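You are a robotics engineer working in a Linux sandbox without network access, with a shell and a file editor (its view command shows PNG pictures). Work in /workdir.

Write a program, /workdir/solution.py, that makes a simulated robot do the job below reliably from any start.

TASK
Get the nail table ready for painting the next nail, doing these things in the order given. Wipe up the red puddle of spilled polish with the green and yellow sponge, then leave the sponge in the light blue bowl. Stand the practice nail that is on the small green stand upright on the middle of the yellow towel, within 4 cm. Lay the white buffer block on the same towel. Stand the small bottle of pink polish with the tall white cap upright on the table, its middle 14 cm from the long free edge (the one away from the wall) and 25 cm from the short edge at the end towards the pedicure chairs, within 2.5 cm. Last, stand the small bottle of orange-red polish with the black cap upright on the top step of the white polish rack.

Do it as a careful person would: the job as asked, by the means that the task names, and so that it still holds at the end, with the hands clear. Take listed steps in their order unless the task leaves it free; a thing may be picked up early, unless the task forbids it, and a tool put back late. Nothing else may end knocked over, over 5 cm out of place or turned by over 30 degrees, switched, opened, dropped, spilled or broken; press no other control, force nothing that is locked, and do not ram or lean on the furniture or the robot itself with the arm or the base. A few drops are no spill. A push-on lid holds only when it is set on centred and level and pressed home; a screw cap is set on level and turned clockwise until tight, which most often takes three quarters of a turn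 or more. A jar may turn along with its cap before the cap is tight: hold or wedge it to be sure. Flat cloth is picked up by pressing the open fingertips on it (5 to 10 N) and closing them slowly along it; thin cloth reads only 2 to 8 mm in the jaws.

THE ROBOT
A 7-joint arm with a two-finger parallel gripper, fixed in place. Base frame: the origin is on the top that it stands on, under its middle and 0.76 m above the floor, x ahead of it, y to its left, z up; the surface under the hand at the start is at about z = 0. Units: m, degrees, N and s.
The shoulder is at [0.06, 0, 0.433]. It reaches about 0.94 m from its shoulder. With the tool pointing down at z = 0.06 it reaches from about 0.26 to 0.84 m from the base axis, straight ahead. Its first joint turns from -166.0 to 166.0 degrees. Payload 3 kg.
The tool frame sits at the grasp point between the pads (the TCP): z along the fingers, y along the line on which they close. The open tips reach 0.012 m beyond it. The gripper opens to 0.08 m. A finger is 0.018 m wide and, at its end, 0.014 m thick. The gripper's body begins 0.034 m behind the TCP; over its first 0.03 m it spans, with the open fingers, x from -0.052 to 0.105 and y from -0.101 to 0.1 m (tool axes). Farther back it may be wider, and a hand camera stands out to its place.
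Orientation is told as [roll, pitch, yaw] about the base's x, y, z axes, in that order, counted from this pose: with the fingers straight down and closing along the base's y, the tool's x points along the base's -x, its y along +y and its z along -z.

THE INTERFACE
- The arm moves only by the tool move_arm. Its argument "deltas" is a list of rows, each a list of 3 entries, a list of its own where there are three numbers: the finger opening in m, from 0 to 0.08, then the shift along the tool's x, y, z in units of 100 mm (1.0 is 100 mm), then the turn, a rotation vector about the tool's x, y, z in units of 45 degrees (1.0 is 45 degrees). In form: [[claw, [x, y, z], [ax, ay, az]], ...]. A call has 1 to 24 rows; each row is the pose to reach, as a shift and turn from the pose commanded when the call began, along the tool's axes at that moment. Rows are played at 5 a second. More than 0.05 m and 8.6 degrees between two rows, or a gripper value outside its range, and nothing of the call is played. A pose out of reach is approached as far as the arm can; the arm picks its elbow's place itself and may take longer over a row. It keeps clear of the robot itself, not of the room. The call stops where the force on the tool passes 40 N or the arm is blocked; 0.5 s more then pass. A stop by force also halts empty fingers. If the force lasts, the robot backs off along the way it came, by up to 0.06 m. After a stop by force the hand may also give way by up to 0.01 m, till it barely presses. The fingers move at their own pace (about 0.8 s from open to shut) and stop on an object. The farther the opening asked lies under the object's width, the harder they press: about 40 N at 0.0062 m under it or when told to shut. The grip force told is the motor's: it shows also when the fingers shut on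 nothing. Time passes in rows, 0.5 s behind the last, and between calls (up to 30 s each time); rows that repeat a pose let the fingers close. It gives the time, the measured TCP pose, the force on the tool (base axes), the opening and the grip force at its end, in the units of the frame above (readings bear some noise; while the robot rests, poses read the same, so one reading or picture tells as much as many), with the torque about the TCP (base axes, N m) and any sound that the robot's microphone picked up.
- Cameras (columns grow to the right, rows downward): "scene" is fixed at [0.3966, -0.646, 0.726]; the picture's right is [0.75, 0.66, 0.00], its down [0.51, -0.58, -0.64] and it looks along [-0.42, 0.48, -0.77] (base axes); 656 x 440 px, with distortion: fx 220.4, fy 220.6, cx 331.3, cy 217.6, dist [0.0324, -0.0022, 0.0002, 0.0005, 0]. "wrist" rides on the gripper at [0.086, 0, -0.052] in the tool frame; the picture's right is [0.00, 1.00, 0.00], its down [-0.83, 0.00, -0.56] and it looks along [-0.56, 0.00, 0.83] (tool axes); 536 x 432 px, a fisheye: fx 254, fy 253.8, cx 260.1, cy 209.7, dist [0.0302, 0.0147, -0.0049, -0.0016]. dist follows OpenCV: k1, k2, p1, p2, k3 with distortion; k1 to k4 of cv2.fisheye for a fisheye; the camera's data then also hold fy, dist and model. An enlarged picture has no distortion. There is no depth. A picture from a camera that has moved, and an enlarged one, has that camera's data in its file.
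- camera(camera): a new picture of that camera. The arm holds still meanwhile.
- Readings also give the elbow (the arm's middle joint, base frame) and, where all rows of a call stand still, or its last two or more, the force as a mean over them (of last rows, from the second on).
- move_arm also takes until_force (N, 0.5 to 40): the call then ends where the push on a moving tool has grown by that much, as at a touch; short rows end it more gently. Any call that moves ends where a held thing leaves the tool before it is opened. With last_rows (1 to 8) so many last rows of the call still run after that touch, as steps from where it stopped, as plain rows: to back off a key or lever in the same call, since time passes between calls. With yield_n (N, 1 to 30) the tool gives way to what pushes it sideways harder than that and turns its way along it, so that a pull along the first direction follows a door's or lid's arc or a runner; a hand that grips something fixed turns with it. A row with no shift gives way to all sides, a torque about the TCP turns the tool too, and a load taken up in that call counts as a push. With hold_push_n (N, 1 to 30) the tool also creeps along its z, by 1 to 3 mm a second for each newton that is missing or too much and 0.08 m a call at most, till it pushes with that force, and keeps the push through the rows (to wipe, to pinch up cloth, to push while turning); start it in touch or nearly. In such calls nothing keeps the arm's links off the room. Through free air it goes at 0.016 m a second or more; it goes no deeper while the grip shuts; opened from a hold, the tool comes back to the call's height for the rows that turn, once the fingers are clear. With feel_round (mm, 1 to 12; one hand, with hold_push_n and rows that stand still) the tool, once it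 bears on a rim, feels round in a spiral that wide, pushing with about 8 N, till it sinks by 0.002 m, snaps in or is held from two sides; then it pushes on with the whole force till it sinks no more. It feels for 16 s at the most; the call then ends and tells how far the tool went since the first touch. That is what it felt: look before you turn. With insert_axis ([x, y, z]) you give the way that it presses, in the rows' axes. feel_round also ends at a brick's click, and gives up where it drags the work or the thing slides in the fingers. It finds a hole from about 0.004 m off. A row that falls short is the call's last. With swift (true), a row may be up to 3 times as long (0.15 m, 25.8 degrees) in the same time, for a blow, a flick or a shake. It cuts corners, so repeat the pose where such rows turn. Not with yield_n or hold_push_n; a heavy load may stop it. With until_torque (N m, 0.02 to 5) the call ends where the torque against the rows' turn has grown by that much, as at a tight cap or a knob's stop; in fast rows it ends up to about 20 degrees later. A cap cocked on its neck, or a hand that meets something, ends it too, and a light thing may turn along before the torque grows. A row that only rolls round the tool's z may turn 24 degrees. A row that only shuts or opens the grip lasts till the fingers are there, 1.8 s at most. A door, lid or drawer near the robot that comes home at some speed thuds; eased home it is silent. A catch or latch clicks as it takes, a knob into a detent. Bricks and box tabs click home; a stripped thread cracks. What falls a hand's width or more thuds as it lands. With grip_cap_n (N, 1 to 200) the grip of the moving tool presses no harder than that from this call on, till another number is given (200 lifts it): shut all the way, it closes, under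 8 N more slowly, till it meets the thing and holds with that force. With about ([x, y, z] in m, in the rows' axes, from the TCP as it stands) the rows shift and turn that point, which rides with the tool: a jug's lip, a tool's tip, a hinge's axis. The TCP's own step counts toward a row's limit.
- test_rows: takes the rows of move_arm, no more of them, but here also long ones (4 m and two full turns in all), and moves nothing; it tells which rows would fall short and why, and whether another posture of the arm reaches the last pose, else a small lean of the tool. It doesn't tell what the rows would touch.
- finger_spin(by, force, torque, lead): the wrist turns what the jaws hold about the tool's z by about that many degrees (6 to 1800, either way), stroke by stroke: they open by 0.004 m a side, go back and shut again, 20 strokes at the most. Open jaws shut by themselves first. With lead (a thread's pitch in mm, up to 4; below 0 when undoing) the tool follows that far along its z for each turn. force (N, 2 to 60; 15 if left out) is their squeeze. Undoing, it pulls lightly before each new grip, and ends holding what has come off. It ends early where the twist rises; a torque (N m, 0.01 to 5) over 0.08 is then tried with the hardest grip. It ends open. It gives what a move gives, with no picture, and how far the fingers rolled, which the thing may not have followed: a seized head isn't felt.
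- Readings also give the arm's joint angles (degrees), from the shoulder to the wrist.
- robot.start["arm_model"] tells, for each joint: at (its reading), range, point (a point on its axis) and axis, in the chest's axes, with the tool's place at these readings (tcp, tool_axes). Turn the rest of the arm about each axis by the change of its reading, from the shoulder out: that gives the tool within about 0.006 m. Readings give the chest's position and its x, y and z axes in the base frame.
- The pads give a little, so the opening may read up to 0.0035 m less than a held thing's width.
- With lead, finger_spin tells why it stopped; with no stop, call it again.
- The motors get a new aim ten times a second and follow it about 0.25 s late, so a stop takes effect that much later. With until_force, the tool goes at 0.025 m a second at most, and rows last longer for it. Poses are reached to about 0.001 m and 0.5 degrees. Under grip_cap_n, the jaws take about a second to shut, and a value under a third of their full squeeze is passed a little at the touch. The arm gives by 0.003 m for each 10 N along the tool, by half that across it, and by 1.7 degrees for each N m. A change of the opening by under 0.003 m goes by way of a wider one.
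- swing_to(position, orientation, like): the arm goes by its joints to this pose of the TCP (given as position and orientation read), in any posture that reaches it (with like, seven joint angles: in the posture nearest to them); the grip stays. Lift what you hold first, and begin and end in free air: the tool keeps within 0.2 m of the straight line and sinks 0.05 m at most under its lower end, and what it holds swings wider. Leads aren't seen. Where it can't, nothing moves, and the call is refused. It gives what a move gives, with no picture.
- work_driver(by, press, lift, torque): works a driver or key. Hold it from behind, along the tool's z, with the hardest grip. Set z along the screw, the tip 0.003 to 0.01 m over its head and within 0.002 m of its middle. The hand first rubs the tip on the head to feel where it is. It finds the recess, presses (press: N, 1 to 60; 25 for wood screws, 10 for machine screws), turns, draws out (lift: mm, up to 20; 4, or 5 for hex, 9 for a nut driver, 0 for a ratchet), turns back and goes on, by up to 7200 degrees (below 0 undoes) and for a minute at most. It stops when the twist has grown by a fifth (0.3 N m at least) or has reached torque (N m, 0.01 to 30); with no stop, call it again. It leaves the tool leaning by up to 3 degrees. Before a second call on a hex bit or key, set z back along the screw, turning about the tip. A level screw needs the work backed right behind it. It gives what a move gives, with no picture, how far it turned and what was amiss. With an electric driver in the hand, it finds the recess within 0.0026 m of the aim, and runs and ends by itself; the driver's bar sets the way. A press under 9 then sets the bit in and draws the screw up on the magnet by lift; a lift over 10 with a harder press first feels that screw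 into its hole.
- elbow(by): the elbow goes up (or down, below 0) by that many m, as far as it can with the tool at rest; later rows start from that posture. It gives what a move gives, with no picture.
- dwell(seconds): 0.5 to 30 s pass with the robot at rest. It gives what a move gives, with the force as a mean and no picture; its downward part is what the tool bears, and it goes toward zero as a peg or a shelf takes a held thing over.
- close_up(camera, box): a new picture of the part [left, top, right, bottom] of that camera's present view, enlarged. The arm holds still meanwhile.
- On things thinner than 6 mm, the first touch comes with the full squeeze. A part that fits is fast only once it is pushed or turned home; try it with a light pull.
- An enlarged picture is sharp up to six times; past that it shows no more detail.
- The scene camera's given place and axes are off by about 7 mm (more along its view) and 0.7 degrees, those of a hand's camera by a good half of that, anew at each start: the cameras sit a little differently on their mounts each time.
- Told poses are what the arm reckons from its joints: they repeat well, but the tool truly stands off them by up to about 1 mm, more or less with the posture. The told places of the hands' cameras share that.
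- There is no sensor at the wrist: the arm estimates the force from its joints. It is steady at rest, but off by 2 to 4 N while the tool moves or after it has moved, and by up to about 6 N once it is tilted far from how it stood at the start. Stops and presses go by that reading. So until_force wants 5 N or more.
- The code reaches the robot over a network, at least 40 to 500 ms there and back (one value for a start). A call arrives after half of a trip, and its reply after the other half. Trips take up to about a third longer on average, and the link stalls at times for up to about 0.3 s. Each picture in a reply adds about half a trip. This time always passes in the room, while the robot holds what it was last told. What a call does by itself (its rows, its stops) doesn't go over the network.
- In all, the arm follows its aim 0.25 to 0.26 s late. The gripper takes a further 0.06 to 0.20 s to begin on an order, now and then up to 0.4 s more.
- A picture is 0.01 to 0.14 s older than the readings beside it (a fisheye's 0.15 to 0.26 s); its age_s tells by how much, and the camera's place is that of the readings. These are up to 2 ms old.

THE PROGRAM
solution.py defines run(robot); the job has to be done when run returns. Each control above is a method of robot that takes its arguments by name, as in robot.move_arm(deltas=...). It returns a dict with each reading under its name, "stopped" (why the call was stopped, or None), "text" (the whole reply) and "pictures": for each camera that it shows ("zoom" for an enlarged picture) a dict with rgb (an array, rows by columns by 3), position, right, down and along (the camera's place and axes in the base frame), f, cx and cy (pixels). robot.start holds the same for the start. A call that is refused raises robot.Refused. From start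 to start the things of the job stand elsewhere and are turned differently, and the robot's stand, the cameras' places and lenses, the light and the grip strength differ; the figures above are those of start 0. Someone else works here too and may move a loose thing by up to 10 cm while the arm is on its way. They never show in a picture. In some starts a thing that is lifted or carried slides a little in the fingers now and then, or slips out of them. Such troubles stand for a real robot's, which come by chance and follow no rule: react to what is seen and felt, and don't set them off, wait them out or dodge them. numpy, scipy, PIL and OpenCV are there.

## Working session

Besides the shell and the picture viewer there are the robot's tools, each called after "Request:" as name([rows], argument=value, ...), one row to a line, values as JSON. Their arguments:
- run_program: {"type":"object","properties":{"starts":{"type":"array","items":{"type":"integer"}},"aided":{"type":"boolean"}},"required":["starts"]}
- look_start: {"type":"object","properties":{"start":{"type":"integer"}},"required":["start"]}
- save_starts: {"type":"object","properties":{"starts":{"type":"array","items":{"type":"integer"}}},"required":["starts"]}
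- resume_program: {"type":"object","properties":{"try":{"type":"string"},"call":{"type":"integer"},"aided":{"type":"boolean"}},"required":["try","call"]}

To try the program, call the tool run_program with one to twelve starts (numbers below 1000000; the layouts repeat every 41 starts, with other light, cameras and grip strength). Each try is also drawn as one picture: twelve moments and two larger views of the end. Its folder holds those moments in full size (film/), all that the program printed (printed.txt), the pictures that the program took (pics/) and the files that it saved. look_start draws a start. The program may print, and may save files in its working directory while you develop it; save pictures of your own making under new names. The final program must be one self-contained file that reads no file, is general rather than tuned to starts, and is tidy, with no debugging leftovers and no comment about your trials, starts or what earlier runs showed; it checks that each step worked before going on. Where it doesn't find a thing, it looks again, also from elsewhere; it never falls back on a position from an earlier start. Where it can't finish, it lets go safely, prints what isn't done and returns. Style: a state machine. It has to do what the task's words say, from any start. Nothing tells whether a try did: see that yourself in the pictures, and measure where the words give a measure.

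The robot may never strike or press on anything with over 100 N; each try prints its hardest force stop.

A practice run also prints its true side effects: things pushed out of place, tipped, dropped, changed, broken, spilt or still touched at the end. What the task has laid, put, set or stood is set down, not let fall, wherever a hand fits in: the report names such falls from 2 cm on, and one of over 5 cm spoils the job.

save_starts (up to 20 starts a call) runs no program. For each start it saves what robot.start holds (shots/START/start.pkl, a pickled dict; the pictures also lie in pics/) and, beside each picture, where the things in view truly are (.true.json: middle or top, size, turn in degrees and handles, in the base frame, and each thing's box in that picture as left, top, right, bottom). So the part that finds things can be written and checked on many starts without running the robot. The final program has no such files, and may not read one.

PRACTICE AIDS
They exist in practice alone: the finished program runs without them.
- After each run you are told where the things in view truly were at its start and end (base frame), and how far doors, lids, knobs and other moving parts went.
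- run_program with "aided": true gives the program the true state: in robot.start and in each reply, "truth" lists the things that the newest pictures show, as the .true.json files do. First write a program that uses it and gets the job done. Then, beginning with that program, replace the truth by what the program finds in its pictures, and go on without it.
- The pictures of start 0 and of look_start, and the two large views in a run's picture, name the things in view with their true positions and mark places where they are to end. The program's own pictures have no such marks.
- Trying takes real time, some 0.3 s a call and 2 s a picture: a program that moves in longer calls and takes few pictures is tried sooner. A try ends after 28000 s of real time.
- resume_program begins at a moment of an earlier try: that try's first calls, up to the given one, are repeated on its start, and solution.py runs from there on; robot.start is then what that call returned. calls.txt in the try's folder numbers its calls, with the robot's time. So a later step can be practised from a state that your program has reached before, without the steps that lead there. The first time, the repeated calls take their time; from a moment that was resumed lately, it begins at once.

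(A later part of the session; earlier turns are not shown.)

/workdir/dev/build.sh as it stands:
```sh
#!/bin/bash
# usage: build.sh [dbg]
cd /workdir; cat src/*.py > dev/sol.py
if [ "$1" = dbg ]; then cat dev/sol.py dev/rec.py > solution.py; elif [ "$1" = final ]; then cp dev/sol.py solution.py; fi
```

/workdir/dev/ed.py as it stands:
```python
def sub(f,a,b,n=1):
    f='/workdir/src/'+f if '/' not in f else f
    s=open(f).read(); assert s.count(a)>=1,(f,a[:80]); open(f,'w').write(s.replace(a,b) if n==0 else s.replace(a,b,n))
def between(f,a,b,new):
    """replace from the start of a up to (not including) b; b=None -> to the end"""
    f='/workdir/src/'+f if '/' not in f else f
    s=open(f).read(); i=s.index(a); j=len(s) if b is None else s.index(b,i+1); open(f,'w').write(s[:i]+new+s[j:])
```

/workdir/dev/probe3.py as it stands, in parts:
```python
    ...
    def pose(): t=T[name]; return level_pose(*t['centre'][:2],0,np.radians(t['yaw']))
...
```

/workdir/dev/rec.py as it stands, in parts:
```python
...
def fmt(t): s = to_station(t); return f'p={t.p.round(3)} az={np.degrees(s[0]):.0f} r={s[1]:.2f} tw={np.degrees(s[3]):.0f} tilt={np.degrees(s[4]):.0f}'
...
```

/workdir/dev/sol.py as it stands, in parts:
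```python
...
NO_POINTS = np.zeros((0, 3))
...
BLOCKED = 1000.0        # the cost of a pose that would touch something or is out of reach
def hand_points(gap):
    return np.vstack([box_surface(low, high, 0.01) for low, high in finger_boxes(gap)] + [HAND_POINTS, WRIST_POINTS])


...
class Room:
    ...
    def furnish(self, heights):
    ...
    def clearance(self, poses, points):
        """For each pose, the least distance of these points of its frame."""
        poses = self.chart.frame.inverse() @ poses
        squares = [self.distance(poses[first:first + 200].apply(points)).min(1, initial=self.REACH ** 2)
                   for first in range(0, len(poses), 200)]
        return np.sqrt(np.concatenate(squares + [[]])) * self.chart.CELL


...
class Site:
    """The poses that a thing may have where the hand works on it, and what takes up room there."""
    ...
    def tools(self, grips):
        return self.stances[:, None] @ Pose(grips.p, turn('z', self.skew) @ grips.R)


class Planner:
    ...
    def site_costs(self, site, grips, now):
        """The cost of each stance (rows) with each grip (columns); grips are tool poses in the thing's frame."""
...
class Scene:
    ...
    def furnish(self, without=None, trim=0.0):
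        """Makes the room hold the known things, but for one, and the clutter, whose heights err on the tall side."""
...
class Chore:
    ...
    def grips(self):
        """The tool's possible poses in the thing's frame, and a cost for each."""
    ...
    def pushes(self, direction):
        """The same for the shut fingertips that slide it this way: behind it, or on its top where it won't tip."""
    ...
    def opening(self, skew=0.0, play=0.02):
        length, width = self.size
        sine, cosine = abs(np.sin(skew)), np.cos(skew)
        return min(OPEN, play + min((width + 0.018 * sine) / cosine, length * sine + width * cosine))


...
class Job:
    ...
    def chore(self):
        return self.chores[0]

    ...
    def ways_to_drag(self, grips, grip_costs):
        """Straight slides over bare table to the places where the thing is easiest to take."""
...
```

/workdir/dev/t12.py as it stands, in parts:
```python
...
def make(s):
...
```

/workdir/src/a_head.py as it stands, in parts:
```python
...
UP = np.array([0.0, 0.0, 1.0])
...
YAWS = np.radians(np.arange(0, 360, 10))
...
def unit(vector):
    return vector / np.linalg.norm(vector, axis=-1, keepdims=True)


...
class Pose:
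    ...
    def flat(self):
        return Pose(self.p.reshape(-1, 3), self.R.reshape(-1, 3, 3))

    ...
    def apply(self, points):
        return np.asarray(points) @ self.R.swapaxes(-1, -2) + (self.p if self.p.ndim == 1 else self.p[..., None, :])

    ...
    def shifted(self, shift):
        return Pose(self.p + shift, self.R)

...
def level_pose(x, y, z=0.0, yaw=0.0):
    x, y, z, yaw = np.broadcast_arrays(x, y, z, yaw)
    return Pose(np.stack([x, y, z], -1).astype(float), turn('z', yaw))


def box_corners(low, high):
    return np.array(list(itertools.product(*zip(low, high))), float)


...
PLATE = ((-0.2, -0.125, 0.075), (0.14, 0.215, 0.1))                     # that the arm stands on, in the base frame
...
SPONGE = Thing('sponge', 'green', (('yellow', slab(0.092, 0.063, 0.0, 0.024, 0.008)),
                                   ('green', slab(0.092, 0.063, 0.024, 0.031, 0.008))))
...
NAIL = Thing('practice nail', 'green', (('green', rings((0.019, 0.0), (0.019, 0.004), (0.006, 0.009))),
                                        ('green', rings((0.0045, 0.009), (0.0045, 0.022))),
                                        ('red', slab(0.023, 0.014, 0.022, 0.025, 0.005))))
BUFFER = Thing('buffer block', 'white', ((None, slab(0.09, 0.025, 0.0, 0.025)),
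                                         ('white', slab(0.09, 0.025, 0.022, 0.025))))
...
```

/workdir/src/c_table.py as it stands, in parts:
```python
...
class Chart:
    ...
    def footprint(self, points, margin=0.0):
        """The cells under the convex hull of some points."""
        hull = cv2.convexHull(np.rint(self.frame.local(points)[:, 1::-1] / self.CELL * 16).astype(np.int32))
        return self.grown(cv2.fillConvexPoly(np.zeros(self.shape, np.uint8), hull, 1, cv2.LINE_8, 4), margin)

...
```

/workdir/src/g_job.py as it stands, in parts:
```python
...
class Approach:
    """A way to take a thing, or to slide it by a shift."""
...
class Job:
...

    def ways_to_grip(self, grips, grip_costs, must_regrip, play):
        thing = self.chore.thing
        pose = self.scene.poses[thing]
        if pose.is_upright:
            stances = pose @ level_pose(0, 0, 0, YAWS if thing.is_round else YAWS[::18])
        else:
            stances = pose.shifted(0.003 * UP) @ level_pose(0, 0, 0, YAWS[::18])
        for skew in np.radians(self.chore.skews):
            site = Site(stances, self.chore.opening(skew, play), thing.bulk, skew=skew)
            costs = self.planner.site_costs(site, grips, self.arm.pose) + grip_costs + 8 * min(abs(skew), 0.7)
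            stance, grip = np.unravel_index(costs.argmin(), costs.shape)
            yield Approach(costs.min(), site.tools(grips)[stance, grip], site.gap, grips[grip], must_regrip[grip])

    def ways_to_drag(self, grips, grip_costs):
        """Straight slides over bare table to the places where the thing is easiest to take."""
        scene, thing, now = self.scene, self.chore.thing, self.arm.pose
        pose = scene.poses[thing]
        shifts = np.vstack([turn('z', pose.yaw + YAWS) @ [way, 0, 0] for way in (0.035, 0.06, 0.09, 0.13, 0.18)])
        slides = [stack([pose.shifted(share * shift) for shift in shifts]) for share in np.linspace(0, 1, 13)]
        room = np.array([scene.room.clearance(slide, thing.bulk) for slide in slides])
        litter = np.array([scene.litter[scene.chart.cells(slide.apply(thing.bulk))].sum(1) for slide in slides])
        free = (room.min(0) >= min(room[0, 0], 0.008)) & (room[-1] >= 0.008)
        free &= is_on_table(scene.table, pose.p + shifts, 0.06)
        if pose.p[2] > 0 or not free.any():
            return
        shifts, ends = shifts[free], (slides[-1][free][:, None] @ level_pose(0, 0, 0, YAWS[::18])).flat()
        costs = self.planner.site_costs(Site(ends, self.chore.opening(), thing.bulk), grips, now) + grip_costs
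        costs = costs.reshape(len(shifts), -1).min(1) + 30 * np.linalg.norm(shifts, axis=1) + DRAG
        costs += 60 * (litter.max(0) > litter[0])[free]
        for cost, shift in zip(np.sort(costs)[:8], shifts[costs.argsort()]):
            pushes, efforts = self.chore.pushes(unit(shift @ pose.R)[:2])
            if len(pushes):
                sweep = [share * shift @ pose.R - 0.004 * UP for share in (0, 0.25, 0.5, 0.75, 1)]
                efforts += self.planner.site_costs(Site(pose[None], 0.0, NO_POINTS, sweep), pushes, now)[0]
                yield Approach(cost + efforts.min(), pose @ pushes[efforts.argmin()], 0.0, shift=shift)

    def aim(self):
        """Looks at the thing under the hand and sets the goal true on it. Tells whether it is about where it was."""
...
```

```bash
cd /workdir; cat > dev/t20.py <<'EOF'
from t12 import *
job=make(16); sc=job.scene; job.chores=job.chores[2:]; job.spill=job.spill*False
th=BUFFER; P=sc.poses[th]; print(P.p,np.degrees(P.yaw), P.apply(box_corners(*th.box))[::2,:2].round(3))
for t in (SPONGE,NAIL): sc.poses.pop(t)
sc.furnish(th); grips,c=job.chore.grips()
for a in job.ways_to_drag(grips,c): print(round(a.cost),a.shift,fmt(a.goal))
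for y in YAWS:
    d=np.array([np.cos(y),np.sin(y)]); ps,e=job.chore.pushes(d)
    if not len(ps): print(np.degrees(y).round(),'none'); continue
    sh=np.r_[d*.05,0]
    e=e+job.planner.site_costs(Site(P[None],0.,NO_POINTS,[s*sh-.004*UP for s in (0,.5,1)]),ps,job.arm.pose)[0]
    k=e.argmin(); print(np.degrees(y).round(),(P.R@sh)[:2].round(2),len(ps),round(e[k]),ps[k].p.round(3),fmt(P@ps[k]))
img=np.dstack([np.clip(sc.room.squares[5],0,255).astype(np.uint8)]*3); img[sc.litter]=(0,0,255); img[sc.chart.footprint(P.apply(th.points))]=(0,255,0); img[sc.chart.footprint(box_corners(*PLATE))&~sc.chart.footprint(box_corners(*PLATE)*.95)]=(255,0,0)
cv2.imwrite('dev/o.png',cv2.resize(img[::-1,::-1],None,fx=2.5,fy=2.5))
EOF
python dev/t20.py
```

```text
[-0.021  0.24   0.   ] 156.0 [[ 0.025  0.233]
 [ 0.015  0.21 ]
 [-0.057  0.27 ]
 [-0.067  0.247]]
1043 [0.0727 0.1078 0.    ] p=[-0.036  0.218  0.028] az=114 r=0.24 tw=-102 tilt=-35
1043 [0.0529 0.1188 0.    ] p=[-0.032  0.216  0.028] az=113 r=0.23 tw=-103 tilt=-35
1043 [0.0314 0.1261 0.    ] p=[-0.028  0.214  0.028] az=112 r=0.23 tw=-104 tilt=-35
1045 [-0.0358  0.125   0.    ] p=[-0.013  0.21   0.028] az=109 r=0.22 tw=-127 tilt=-35
1044 [-0.0136  0.1293  0.    ] p=[-0.018  0.211  0.028] az=110 r=0.23 tw=-126 tilt=-35
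1044 [0.0091 0.1297 0.    ] p=[-0.023  0.212  0.028] az=111 r=0.23 tw=-105 tilt=-35
1045 [0.0903 0.0935 0.    ] p=[-0.04   0.22   0.028] az=115 r=0.24 tw=-101 tilt=-35
1045 [-0.0188  0.179   0.    ] p=[-0.018  0.211  0.028] az=110 r=0.23 tw=-126 tilt=-35
0.0 [-0.05  0.02] 358 11 [-0.015  0.     0.04 ] p=[-0.007  0.233  0.04 ] az=106 r=0.24 tw=10 tilt=35
10.0 [-0.05  0.01] 368 11 [-0.015  0.     0.04 ] p=[-0.007  0.233  0.04 ] az=106 r=0.24 tw=10 tilt=35
20.0 [-0.05  0.  ] 340 13 [-0.015  0.     0.04 ] p=[-0.007  0.233  0.04 ] az=106 r=0.24 tw=10 tilt=35
30.0 [-0.05 -0.01] 6 1022 [-0.033 -0.026  0.027] p=[0.019 0.25  0.027] az=99 r=0.25 tw=23 tilt=-12
40.0 [-0.05 -0.01] 8 1021 [-0.025 -0.028  0.027] p=[0.013 0.255 0.027] az=100 r=0.26 tw=24 tilt=-12
50.0 [-0.04 -0.02] 20 1014 [-0.019 -0.024  0.028] p=[0.006 0.254 0.028] az=102 r=0.26 tw=26 tilt=-35
60.0 [-0.04 -0.03] 24 1013 [-0.014 -0.025  0.028] p=[0.002 0.257 0.028] az=103 r=0.26 tw=27 tilt=-35
70.0 [-0.03 -0.04] 32 1013 [-0.009 -0.026  0.028] p=[-0.002  0.26   0.028] az=103 r=0.27 tw=7 tilt=-35
80.0 [-0.03 -0.04] 36 1013 [-0.004 -0.027  0.028] p=[-0.006  0.263  0.028] az=104 r=0.27 tw=8 tilt=-35
90.0 [-0.02 -0.05] 36 1013 [ 0.    -0.027  0.028] p=[-0.01   0.265  0.028] az=105 r=0.27 tw=9 tilt=-35
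100.0 [-0.01 -0.05] 36 1013 [ 0.005 -0.027  0.028] p=[-0.015  0.266  0.028] az=106 r=0.28 tw=10 tilt=-35
110.0 [-0.   -0.05] 32 1013 [ 0.01  -0.026  0.028] p=[-0.019  0.268  0.028] az=106 r=0.28 tw=10 tilt=-35
120.0 [ 0.01 -0.05] 24 1013 [ 0.014 -0.025  0.028] p=[-0.024  0.269  0.028] az=107 r=0.28 tw=31 tilt=-35
130.0 [ 0.01 -0.05] 20 1014 [ 0.02  -0.024  0.028] p=[-0.029  0.27   0.028] az=108 r=0.28 tw=32 tilt=-35
140.0 [ 0.02 -0.04] 8 1021 [ 0.027 -0.028  0.027] p=[-0.034  0.276  0.027] az=109 r=0.29 tw=33 tilt=-12
150.0 [ 0.03 -0.04] 6 1022 [ 0.035 -0.026  0.027] p=[-0.042  0.278  0.027] az=110 r=0.30 tw=34 tilt=-12
160.0 [ 0.04 -0.03] 340 1013 [ 0.005 -0.004  0.039] p=[-0.024  0.246  0.039] az=109 r=0.26 tw=-7 tilt=-12
170.0 [ 0.04 -0.03] 368 1012 [ 0.02  -0.004  0.039] p=[-0.037  0.252  0.039] az=111 r=0.27 tw=-5 tilt=-12
180.0 [ 0.05 -0.02] 358 1012 [ 0.02  -0.004  0.039] p=[-0.037  0.252  0.039] az=111 r=0.27 tw=-5 tilt=-12
190.0 [ 0.05 -0.01] 368 17 [-0.    0.    0.04] p=[-0.021  0.24   0.04 ] az=109 r=0.25 tw=13 tilt=35
200.0 [ 0.05 -0.  ] 340 12 [0.03 0.   0.04] p=[-0.049  0.252  0.04 ] az=113 r=0.27 tw=37 tilt=35
210.0 [0.05 0.01] 6 1022 [0.033 0.026 0.027] p=[-0.061  0.23   0.027] az=118 r=0.26 tw=42 tilt=12
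220.0 [0.05 0.01] 8 1021 [0.025 0.028 0.027] p=[-0.055  0.225  0.027] az=117 r=0.25 tw=41 tilt=12
230.0 [0.04 0.02] 20 1014 [0.02  0.024 0.028] p=[-0.049  0.226  0.028] az=116 r=0.25 tw=-120 tilt=-35
240.0 [0.04 0.03] 24 1014 [0.014 0.025 0.028] p=[-0.044  0.223  0.028] az=115 r=0.25 tw=-121 tilt=-35
250.0 [0.03 0.04] 32 1014 [0.01  0.026 0.028] p=[-0.04   0.22   0.028] az=115 r=0.24 tw=-101 tilt=-35
260.0 [0.03 0.04] 36 1013 [0.005 0.027 0.028] p=[-0.036  0.218  0.028] az=114 r=0.24 tw=-102 tilt=-35
270.0 [0.02 0.05] 36 1013 [0.    0.027 0.028] p=[-0.032  0.216  0.028] az=113 r=0.23 tw=-103 tilt=-35
280.0 [0.01 0.05] 36 1013 [-0.004  0.027  0.028] p=[-0.028  0.214  0.028] az=112 r=0.23 tw=-104 tilt=-35
290.0 [0.   0.05] 32 1014 [-0.009  0.026  0.028] p=[-0.023  0.212  0.028] az=111 r=0.23 tw=-105 tilt=-35
300.0 [-0.01  0.05] 24 1014 [-0.014  0.025  0.028] p=[-0.018  0.211  0.028] az=110 r=0.23 tw=-126 tilt=-35
310.0 [-0.01  0.05] 20 1014 [-0.019  0.024  0.028] p=[-0.013  0.21   0.028] az=109 r=0.22 tw=-127 tilt=-35
320.0 [-0.02  0.04] 8 1021 [-0.027  0.028  0.027] p=[-0.008  0.204  0.027] az=108 r=0.21 tw=32 tilt=12
330.0 [-0.03  0.04] 6 1022 [-0.035  0.026  0.027] p=[0.    0.202 0.027] az=106 r=0.21 tw=30 tilt=12
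340.0 [-0.04  0.03] 340 13 [-0.015  0.     0.04 ] p=[-0.007  0.233  0.04 ] az=106 r=0.24 tw=10 tilt=35
350.0 [-0.04  0.03] 368 11 [-0.015  0.     0.04 ] p=[-0.007  0.233  0.04 ] az=106 r=0.24 tw=10 tilt=35
```

View /workdir/dev/o.png

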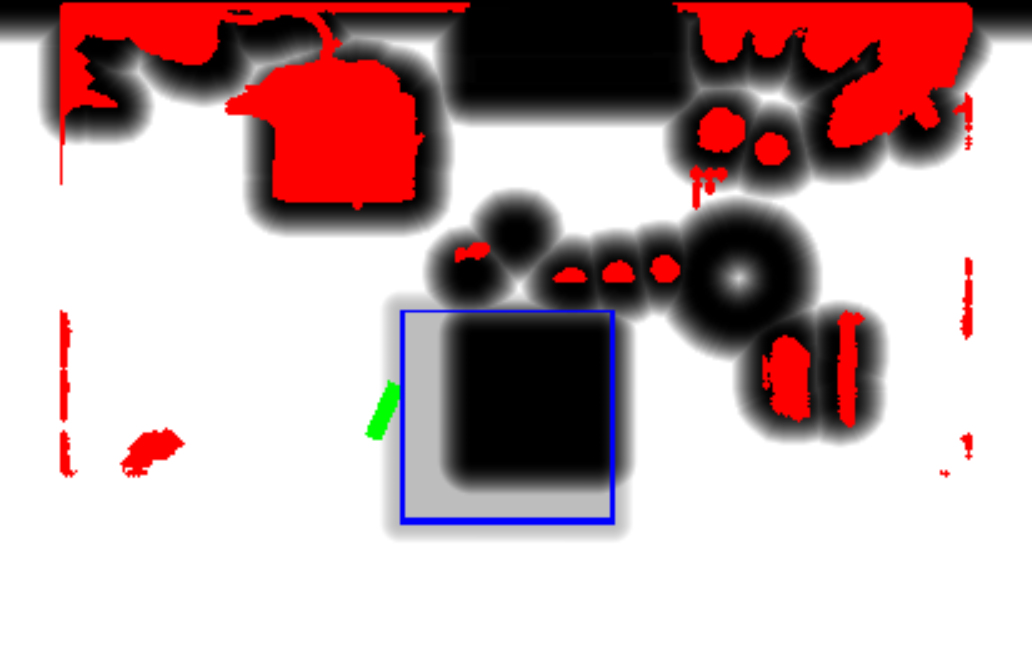

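```bash
cd /workdir/dev; cat > e9.py <<'EOF'
from ed import *
between('g_job.py','        for cost, shift in zip(np.sort(costs)[:8]','    def aim(self)','''        least = BLOCKED
        for cost, shift in zip(np.sort(costs), shifts[costs.argsort()]):
            if cost + 10 > least:
                return
            pushes, efforts = self.chore.pushes(unit(shift @ pose.R)[:2])
            if len(pushes):
                sweep = [share * shift @ pose.R - 0.004 * UP for share in (0, 0.25, 0.5, 0.75, 1)]
                efforts += self.planner.site_costs(Site(pose[None], 0.0, NO_POINTS, sweep), pushes, now)[0]
                least = min(least, cost + efforts.min())
                yield Approach(cost + efforts.min(), pose @ pushes[efforts.argmin()], 0.0, shift=shift)

''')
EOF
python e9.py; cd ..; dev/build.sh dbg; (time python dev/t12.py $(seq 0 20)) > /tmp/a.txt 2>&1 & (cd /workdir; sleep 2; python dev/t12.py $(seq 21 40)) > /tmp/b.txt 2>&1; wait; cat /tmp/a.txt /tmp/b.txt
```

```text
4 6s pr r=0.27 tw=-36 ti=10 op=0.036 c=0.004 $9
5 8s sp r=0.22 tw=-9 ti=25 op=0.000 c=0.035 $35 DRAG[ 0.01 -0.03] r=0.27 tw=-69 ti=20 op=0.080 c=0.033 $3
9 5s sp r=0.34 tw=-21 ti=20 op=0.080 c=0.004 $11
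13 5s sp r=0.32 tw=-11 ti=0 op=0.080 c=0.004 $14
14 5s bu r=0.23 tw=8 ti=10 op=0.045 c=0.004 $16
15 6s sp r=0.18 tw=-0 ti=35 op=0.000 c=0.026 $36 DRAG[-0.04 -0.08] r=0.25 tw=25 ti=20 op=0.080 c=0.045 $2 | pr r=0.29 tw=-7 ti=10 op=0.036 c=0.006 $7
16 9s bu !!! the hand has no room to take the buffer block
17 6s sp r=0.36 tw=8 ti=20 op=0.080 c=0.004 $9 | pr r=0.44 tw=-30 ti=30 op=0.046 c=0.004 $15

real	2m4.043s
user	2m0.586s
sys	0m2.644s
21 9s sp r=0.36 tw=-25 ti=12 op=0.000 c=0.024 $35 DRAG[-0.03  0.01] r=0.32 tw=-83 ti=10 op=0.080 c=0.024 $3
22 8s sp r=0.22 tw=-5 ti=25 op=0.000 c=0.033 $36 DRAG[-0.01 -0.06] r=0.29 tw=-90 ti=20 op=0.080 c=0.026 $3
24 7s sp r=0.18 tw=5 ti=35 op=0.000 c=0.014 $47 DRAG[ 0.01 -0.03] r=0.21 tw=44 ti=20 op=0.080 c=0.004 $12
25 7s sp r=0.17 tw=-176 ti=-35 op=0.000 c=0.027 $40 DRAG[ 0.02 -0.09] r=0.27 tw=-78 ti=20 op=0.080 c=0.031 $4
26 6s bu r=0.27 tw=-115 ti=-20 op=0.045 c=0.004 $12
27 7s sp r=0.39 tw=-26 ti=-12 op=0.000 c=0.017 $37 DRAG[-0.05  0.03] r=0.33 tw=-79 ti=0 op=0.080 c=0.024 $3
29 6s sp r=0.19 tw=20 ti=35 op=0.000 c=0.027 $49 DRAG[ 0.01 -0.03] r=0.24 tw=-60 ti=20 op=0.080 c=0.004 $14
30 5s sp r=0.34 tw=112 ti=10 op=0.080 c=0.004 $11
33 6s sp r=0.18 tw=14 ti=35 op=0.000 c=0.024 $44 DRAG[ 0.05 -0.03] r=0.23 tw=-35 ti=20 op=0.080 c=0.004 $10
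34 5s pr r=0.48 tw=-4 ti=-20 op=0.036 c=0.004 $12
37 8s sp r=0.21 tw=7 ti=35 op=0.000 c=0.038 $37 DRAG[0.06 0.02] r=0.28 tw=-90 ti=20 op=0.080 c=0.037 $3
```

```bash
cd /workdir; cat > dev/t20.py <<'EOF'
from t12 import *
job=make(16); sc=job.scene; job.chores=job.chores[2:]; job.spill=job.spill*False
th=BUFFER; P=sc.poses[th]; print(P.p,np.degrees(P.yaw), P.apply(box_corners(*th.box))[::2,:2].round(3))
for t in (SPONGE,NAIL): sc.poses.pop(t)
sc.furnish(th); grips,c=job.chore.grips()
for a in job.ways_to_drag(grips,c):
    if a.cost<1000: print(round(a.cost),a.shift,fmt(a.goal))
for deg in (-20,-10,0,10,20,180,190,200):
  for w in (.035,.06,.09,.13,.18):
    d=np.array([np.cos(np.radians(deg)),np.sin(np.radians(deg)),0]); sh=P.R@d*w
    ends=(P.shifted(sh)[None][:,None]@level_pose(0,0,0,YAWS[::18])).flat()
    ce=[(job.planner.site_costs(Site(ends,job.chore.opening(sk),th.bulk,skew=sk),grips,job.arm.pose)+c).min().round() for sk in (0,.35,-.35)]
    ps,e=job.chore.pushes(d[:2]); e=e+job.planner.site_costs(Site(P[None],0.,NO_POINTS,[s*w*d-.004*UP for s in (0,.25,.5,.75,1)]),ps,job.arm.pose)[0]
    print(deg,w,(P.p+sh)[:2].round(3),ce,e.min().round(), sc.room.clearance(P.shifted(sh)[None],th.bulk))
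EOF
python dev/t20.py
```

```text
[-0.021  0.24   0.   ] 156.0 [[ 0.025  0.233]
 [ 0.015  0.21 ]
 [-0.057  0.27 ]
 [-0.067  0.247]]
-20 0.035 [-0.046  0.264] [np.float64(1009.0), np.float64(1009.0), np.float64(1009.0)] 13.0 [0.0543]
-20 0.06 [-0.064  0.282] [np.float64(1009.0), np.float64(1009.0), np.float64(1009.0)] 13.0 [0.0639]
-20 0.09 [-0.086  0.303] [np.float64(1009.0), np.float64(1009.0), np.float64(14.0)] 13.0 [0.0777]
-20 0.13 [-0.115  0.33 ] [np.float64(1009.0), np.float64(12.0), np.float64(5.0)] 13.0 [0.08]
-20 0.18 [-0.15   0.365] [np.float64(6.0), np.float64(4.0), np.float64(2.0)] 13.0 [0.08]
-10 0.035 [-0.05  0.26] [np.float64(1009.0), np.float64(1009.0), np.float64(1009.0)] 11.0 [0.0529]
-10 0.06 [-0.071  0.274] [np.float64(1009.0), np.float64(1009.0), np.float64(1009.0)] 11.0 [0.0595]
-10 0.09 [-0.096  0.29 ] [np.float64(1009.0), np.float64(1009.0), np.float64(1009.0)] 11.0 [0.0691]
-10 0.13 [-0.129  0.313] [np.float64(1009.0), np.float64(1009.0), np.float64(8.0)] 11.0 [0.08]
-10 0.18 [-0.17   0.341] [np.float64(7.0), np.float64(20.0), np.float64(4.0)] 11.0 [0.08]
0 0.035 [-0.053  0.254] [np.float64(1009.0), np.float64(1009.0), np.float64(1009.0)] 11.0 [0.052]
0 0.06 [-0.076  0.264] [np.float64(1009.0), np.float64(1009.0), np.float64(1009.0)] 11.0 [0.0543]
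0 0.09 [-0.103  0.277] [np.float64(1009.0), np.float64(1009.0), np.float64(1009.0)] 11.0 [0.0595]
0 0.13 [-0.14   0.293] [np.float64(1009.0), np.float64(1009.0), np.float64(14.0)] 13.0 [0.0691]
0 0.18 [-0.185  0.313] [np.float64(9.0), np.float64(14.0), np.float64(5.0)] 11.0 [0.08]
10 0.035 [-0.055  0.248] [np.float64(1009.0), np.float64(1009.0), np.float64(1009.0)] 11.0 [0.0509]
10 0.06 [-0.079  0.255] [np.float64(1009.0), np.float64(1009.0), np.float64(1009.0)] 11.0 [0.052]
10 0.09 [-0.108  0.262] [np.float64(1009.0), np.float64(1009.0), np.float64(1009.0)] 13.0 [0.0543]
10 0.13 [-0.147  0.271] [np.float64(1009.0), np.float64(1009.0), np.float64(1009.0)] 15.0 [0.0574]
10 0.18 [-0.196  0.284] [np.float64(8.0), np.float64(10.0), np.float64(5.0)] 15.0 [0.0639]
20 0.035 [-0.056  0.242] [np.float64(1009.0), np.float64(1009.0), np.float64(1009.0)] 13.0 [0.0509]
20 0.06 [-0.081  0.244] [np.float64(1009.0), np.float64(1009.0), np.float64(1009.0)] 13.0 [0.0509]
20 0.09 [-0.111  0.246] [np.float64(1009.0), np.float64(1009.0), np.float64(1009.0)] 15.0 [0.0509]
20 0.13 [-0.151  0.249] [np.float64(1009.0), np.float64(1009.0), np.float64(1009.0)] 17.0 [0.0509]
20 0.18 [-0.201  0.253] [np.float64(8.0), np.float64(9.0), np.float64(11.0)] 17.0 [0.0514]
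180 0.035 [0.011 0.226] [np.float64(1009.0), np.float64(1009.0), np.float64(1009.0)] 1012.0 [0.0509]
180 0.06 [0.034 0.216] [np.float64(1009.0), np.float64(1009.0), np.float64(1009.0)] 1012.0 [0.0509]
180 0.09 [0.061 0.203] [np.float64(1009.0), np.float64(1009.0), np.float64(1009.0)] 1012.0 [0.0509]
180 0.13 [0.098 0.187] [np.float64(1009.0), np.float64(1009.0), np.float64(1009.0)] 1012.0 [0.0509]
180 0.18 [0.143 0.167] [np.float64(1009.0), np.float64(1009.0), np.float64(1009.0)] 1012.0 [0.0253]
190 0.035 [0.013 0.232] [np.float64(1009.0), np.float64(1009.0), np.float64(1009.0)] 12.0 [0.0509]
190 0.06 [0.037 0.225] [np.float64(1009.0), np.float64(1009.0), np.float64(1009.0)] 1012.0 [0.0509]
190 0.09 [0.066 0.218] [np.float64(1009.0), np.float64(1009.0), np.float64(1009.0)] 1012.0 [0.0509]
190 0.13 [0.105 0.209] [np.float64(1009.0), np.float64(1009.0), np.float64(1009.0)] 1012.0 [0.0509]
190 0.18 [0.154 0.196] [np.float64(1009.0), np.float64(1009.0), np.float64(1009.0)] 1012.0 [0.0487]
200 0.035 [0.014 0.238] [np.float64(1009.0), np.float64(1009.0), np.float64(1009.0)] 11.0 [0.0509]
200 0.06 [0.039 0.236] [np.float64(1009.0), np.float64(1009.0), np.float64(1009.0)] 12.0 [0.0509]
200 0.09 [0.069 0.234] [np.float64(1009.0), np.float64(1009.0), np.float64(1009.0)] 12.0 [0.0509]
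200 0.13 [0.109 0.231] [np.float64(1009.0), np.float64(1009.0), np.float64(1009.0)] 12.0 [0.0509]
200 0.18 [0.159 0.227] [np.float64(1009.0), np.float64(1009.0), np.float64(1009.0)] 12.0 [0.0514]
```

```bash
cd /workdir/dev; cat > e10.py <<'EOF'
from ed import *
between('g_job.py','    def ways_to_grip(self','    def ways_to_drag','''    def grip_sites(self, stances, grips, play):
        """For each skew of the fingers: the site, and the cost of each stance (rows) with each grip (columns)."""
        for skew in np.radians(self.chore.skews):
            site = Site(stances, self.chore.opening(skew, play), self.chore.thing.bulk, skew=skew)
            yield site, self.planner.site_costs(site, grips, self.arm.pose) + 8 * min(abs(skew), 0.7)

    def ways_to_grip(self, grips, grip_costs, must_regrip, play):
        thing = self.chore.thing
        pose = self.scene.poses[thing]
        if pose.is_upright:
            stances = pose @ level_pose(0, 0, 0, YAWS if thing.is_round else YAWS[::18])
        else:
            stances = pose.shifted(0.003 * UP) @ level_pose(0, 0, 0, YAWS[::18])
        for site, costs in self.grip_sites(stances, grips, play):
            costs += grip_costs
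            stance, grip = np.unravel_index(costs.argmin(), costs.shape)
            yield Approach(costs.min(), site.tools(grips)[stance, grip], site.gap, grips[grip], must_regrip[grip])

''')
sub('g_job.py','''        costs = self.planner.site_costs(Site(ends, self.chore.opening(), thing.bulk), grips, now) + grip_costs
''','''        costs = np.min([costs for _, costs in self.grip_sites(ends, grips, 0.02)], axis=0) + grip_costs
''')
EOF
python e10.py; cd ..; dev/build.sh dbg; time python dev/t12.py 16; cat > dev/t20.py <<'EOF'
from t12 import *
import dataclasses
job=make(16); sc=job.scene; job.chores=job.chores[2:]; job.spill=job.spill*False
job.chores[0]=dataclasses.replace(job.chores[0],skews=(0,20,-20,35,-35,45,-45,52,-52))
th=BUFFER; P=sc.poses[th]
for t in (SPONGE,NAIL): sc.poses.pop(t)
sc.furnish(th); grips,c=job.chore.grips()
for play in (.02,.011):
  for a in job.ways_to_grip(grips,c,c<0,play): print(round(a.cost),a.opening,fmt(a.goal),sc.room.clearance(a.goal[None],hand_points(a.opening)))
EOF
python dev/t20.py
```

```text
16 8s bu r=0.24 tw=10 ti=35 op=0.000 c=0.011 $62 DRAG[-0.03  0.02] r=0.31 tw=-5 ti=40 op=0.063 c=0.019 $23
1009 0.045 p=[-0.021  0.24   0.016] az=109 r=0.25 tw=-47 tilt=0 [0.]
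1012 0.05315590852868944 p=[-0.021  0.24   0.016] az=109 r=0.25 tw=-67 tilt=0 [0.]
1012 0.05315590852868944 p=[-0.021  0.24   0.016] az=109 r=0.25 tw=-27 tilt=0 [0.]
1014 0.06312310040681118 p=[-0.021  0.24   0.016] az=109 r=0.25 tw=-82 tilt=0 [0.]
1014 0.06312310040681118 p=[-0.021  0.24   0.016] az=109 r=0.25 tw=-12 tilt=0 [0.]
1015 0.07335533905932737 p=[-0.021  0.24   0.016] az=109 r=0.25 tw=88 tilt=0 [0.]
51 0.07335533905932737 p=[-0.048  0.252  0.016] az=113 r=0.27 tw=2 tilt=40 [0.0057]
1015 0.08 p=[-0.021  0.24   0.016] az=109 r=0.25 tw=81 tilt=0 [0.]
46 0.08 p=[-0.048  0.252  0.016] az=113 r=0.27 tw=9 tilt=40 [0.0057]
1009 0.036000000000000004 p=[-0.021  0.24   0.016] az=109 r=0.25 tw=-47 tilt=0 [0.]
1012 0.04415590852868945 p=[-0.021  0.24   0.016] az=109 r=0.25 tw=-67 tilt=0 [0.]
1012 0.04415590852868945 p=[-0.021  0.24   0.016] az=109 r=0.25 tw=-27 tilt=0 [0.]
1014 0.054123100406811175 p=[-0.021  0.24   0.016] az=109 r=0.25 tw=-82 tilt=0 [0.]
1014 0.054123100406811175 p=[-0.021  0.24   0.016] az=109 r=0.25 tw=-12 tilt=0 [0.]
1015 0.06435533905932737 p=[-0.021  0.24   0.016] az=109 r=0.25 tw=88 tilt=0 [0.]
51 0.06435533905932737 p=[-0.048  0.252  0.016] az=113 r=0.27 tw=2 tilt=40 [0.0057]
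1015 0.07464568051654402 p=[-0.021  0.24   0.016] az=109 r=0.25 tw=81 tilt=0 [0.]
46 0.07464568051654402 p=[-0.048  0.252  0.016] az=113 r=0.27 tw=9 tilt=40 [0.0057]
real	0m8.152s
user	0m8.211s
sys	0m0.244s
```

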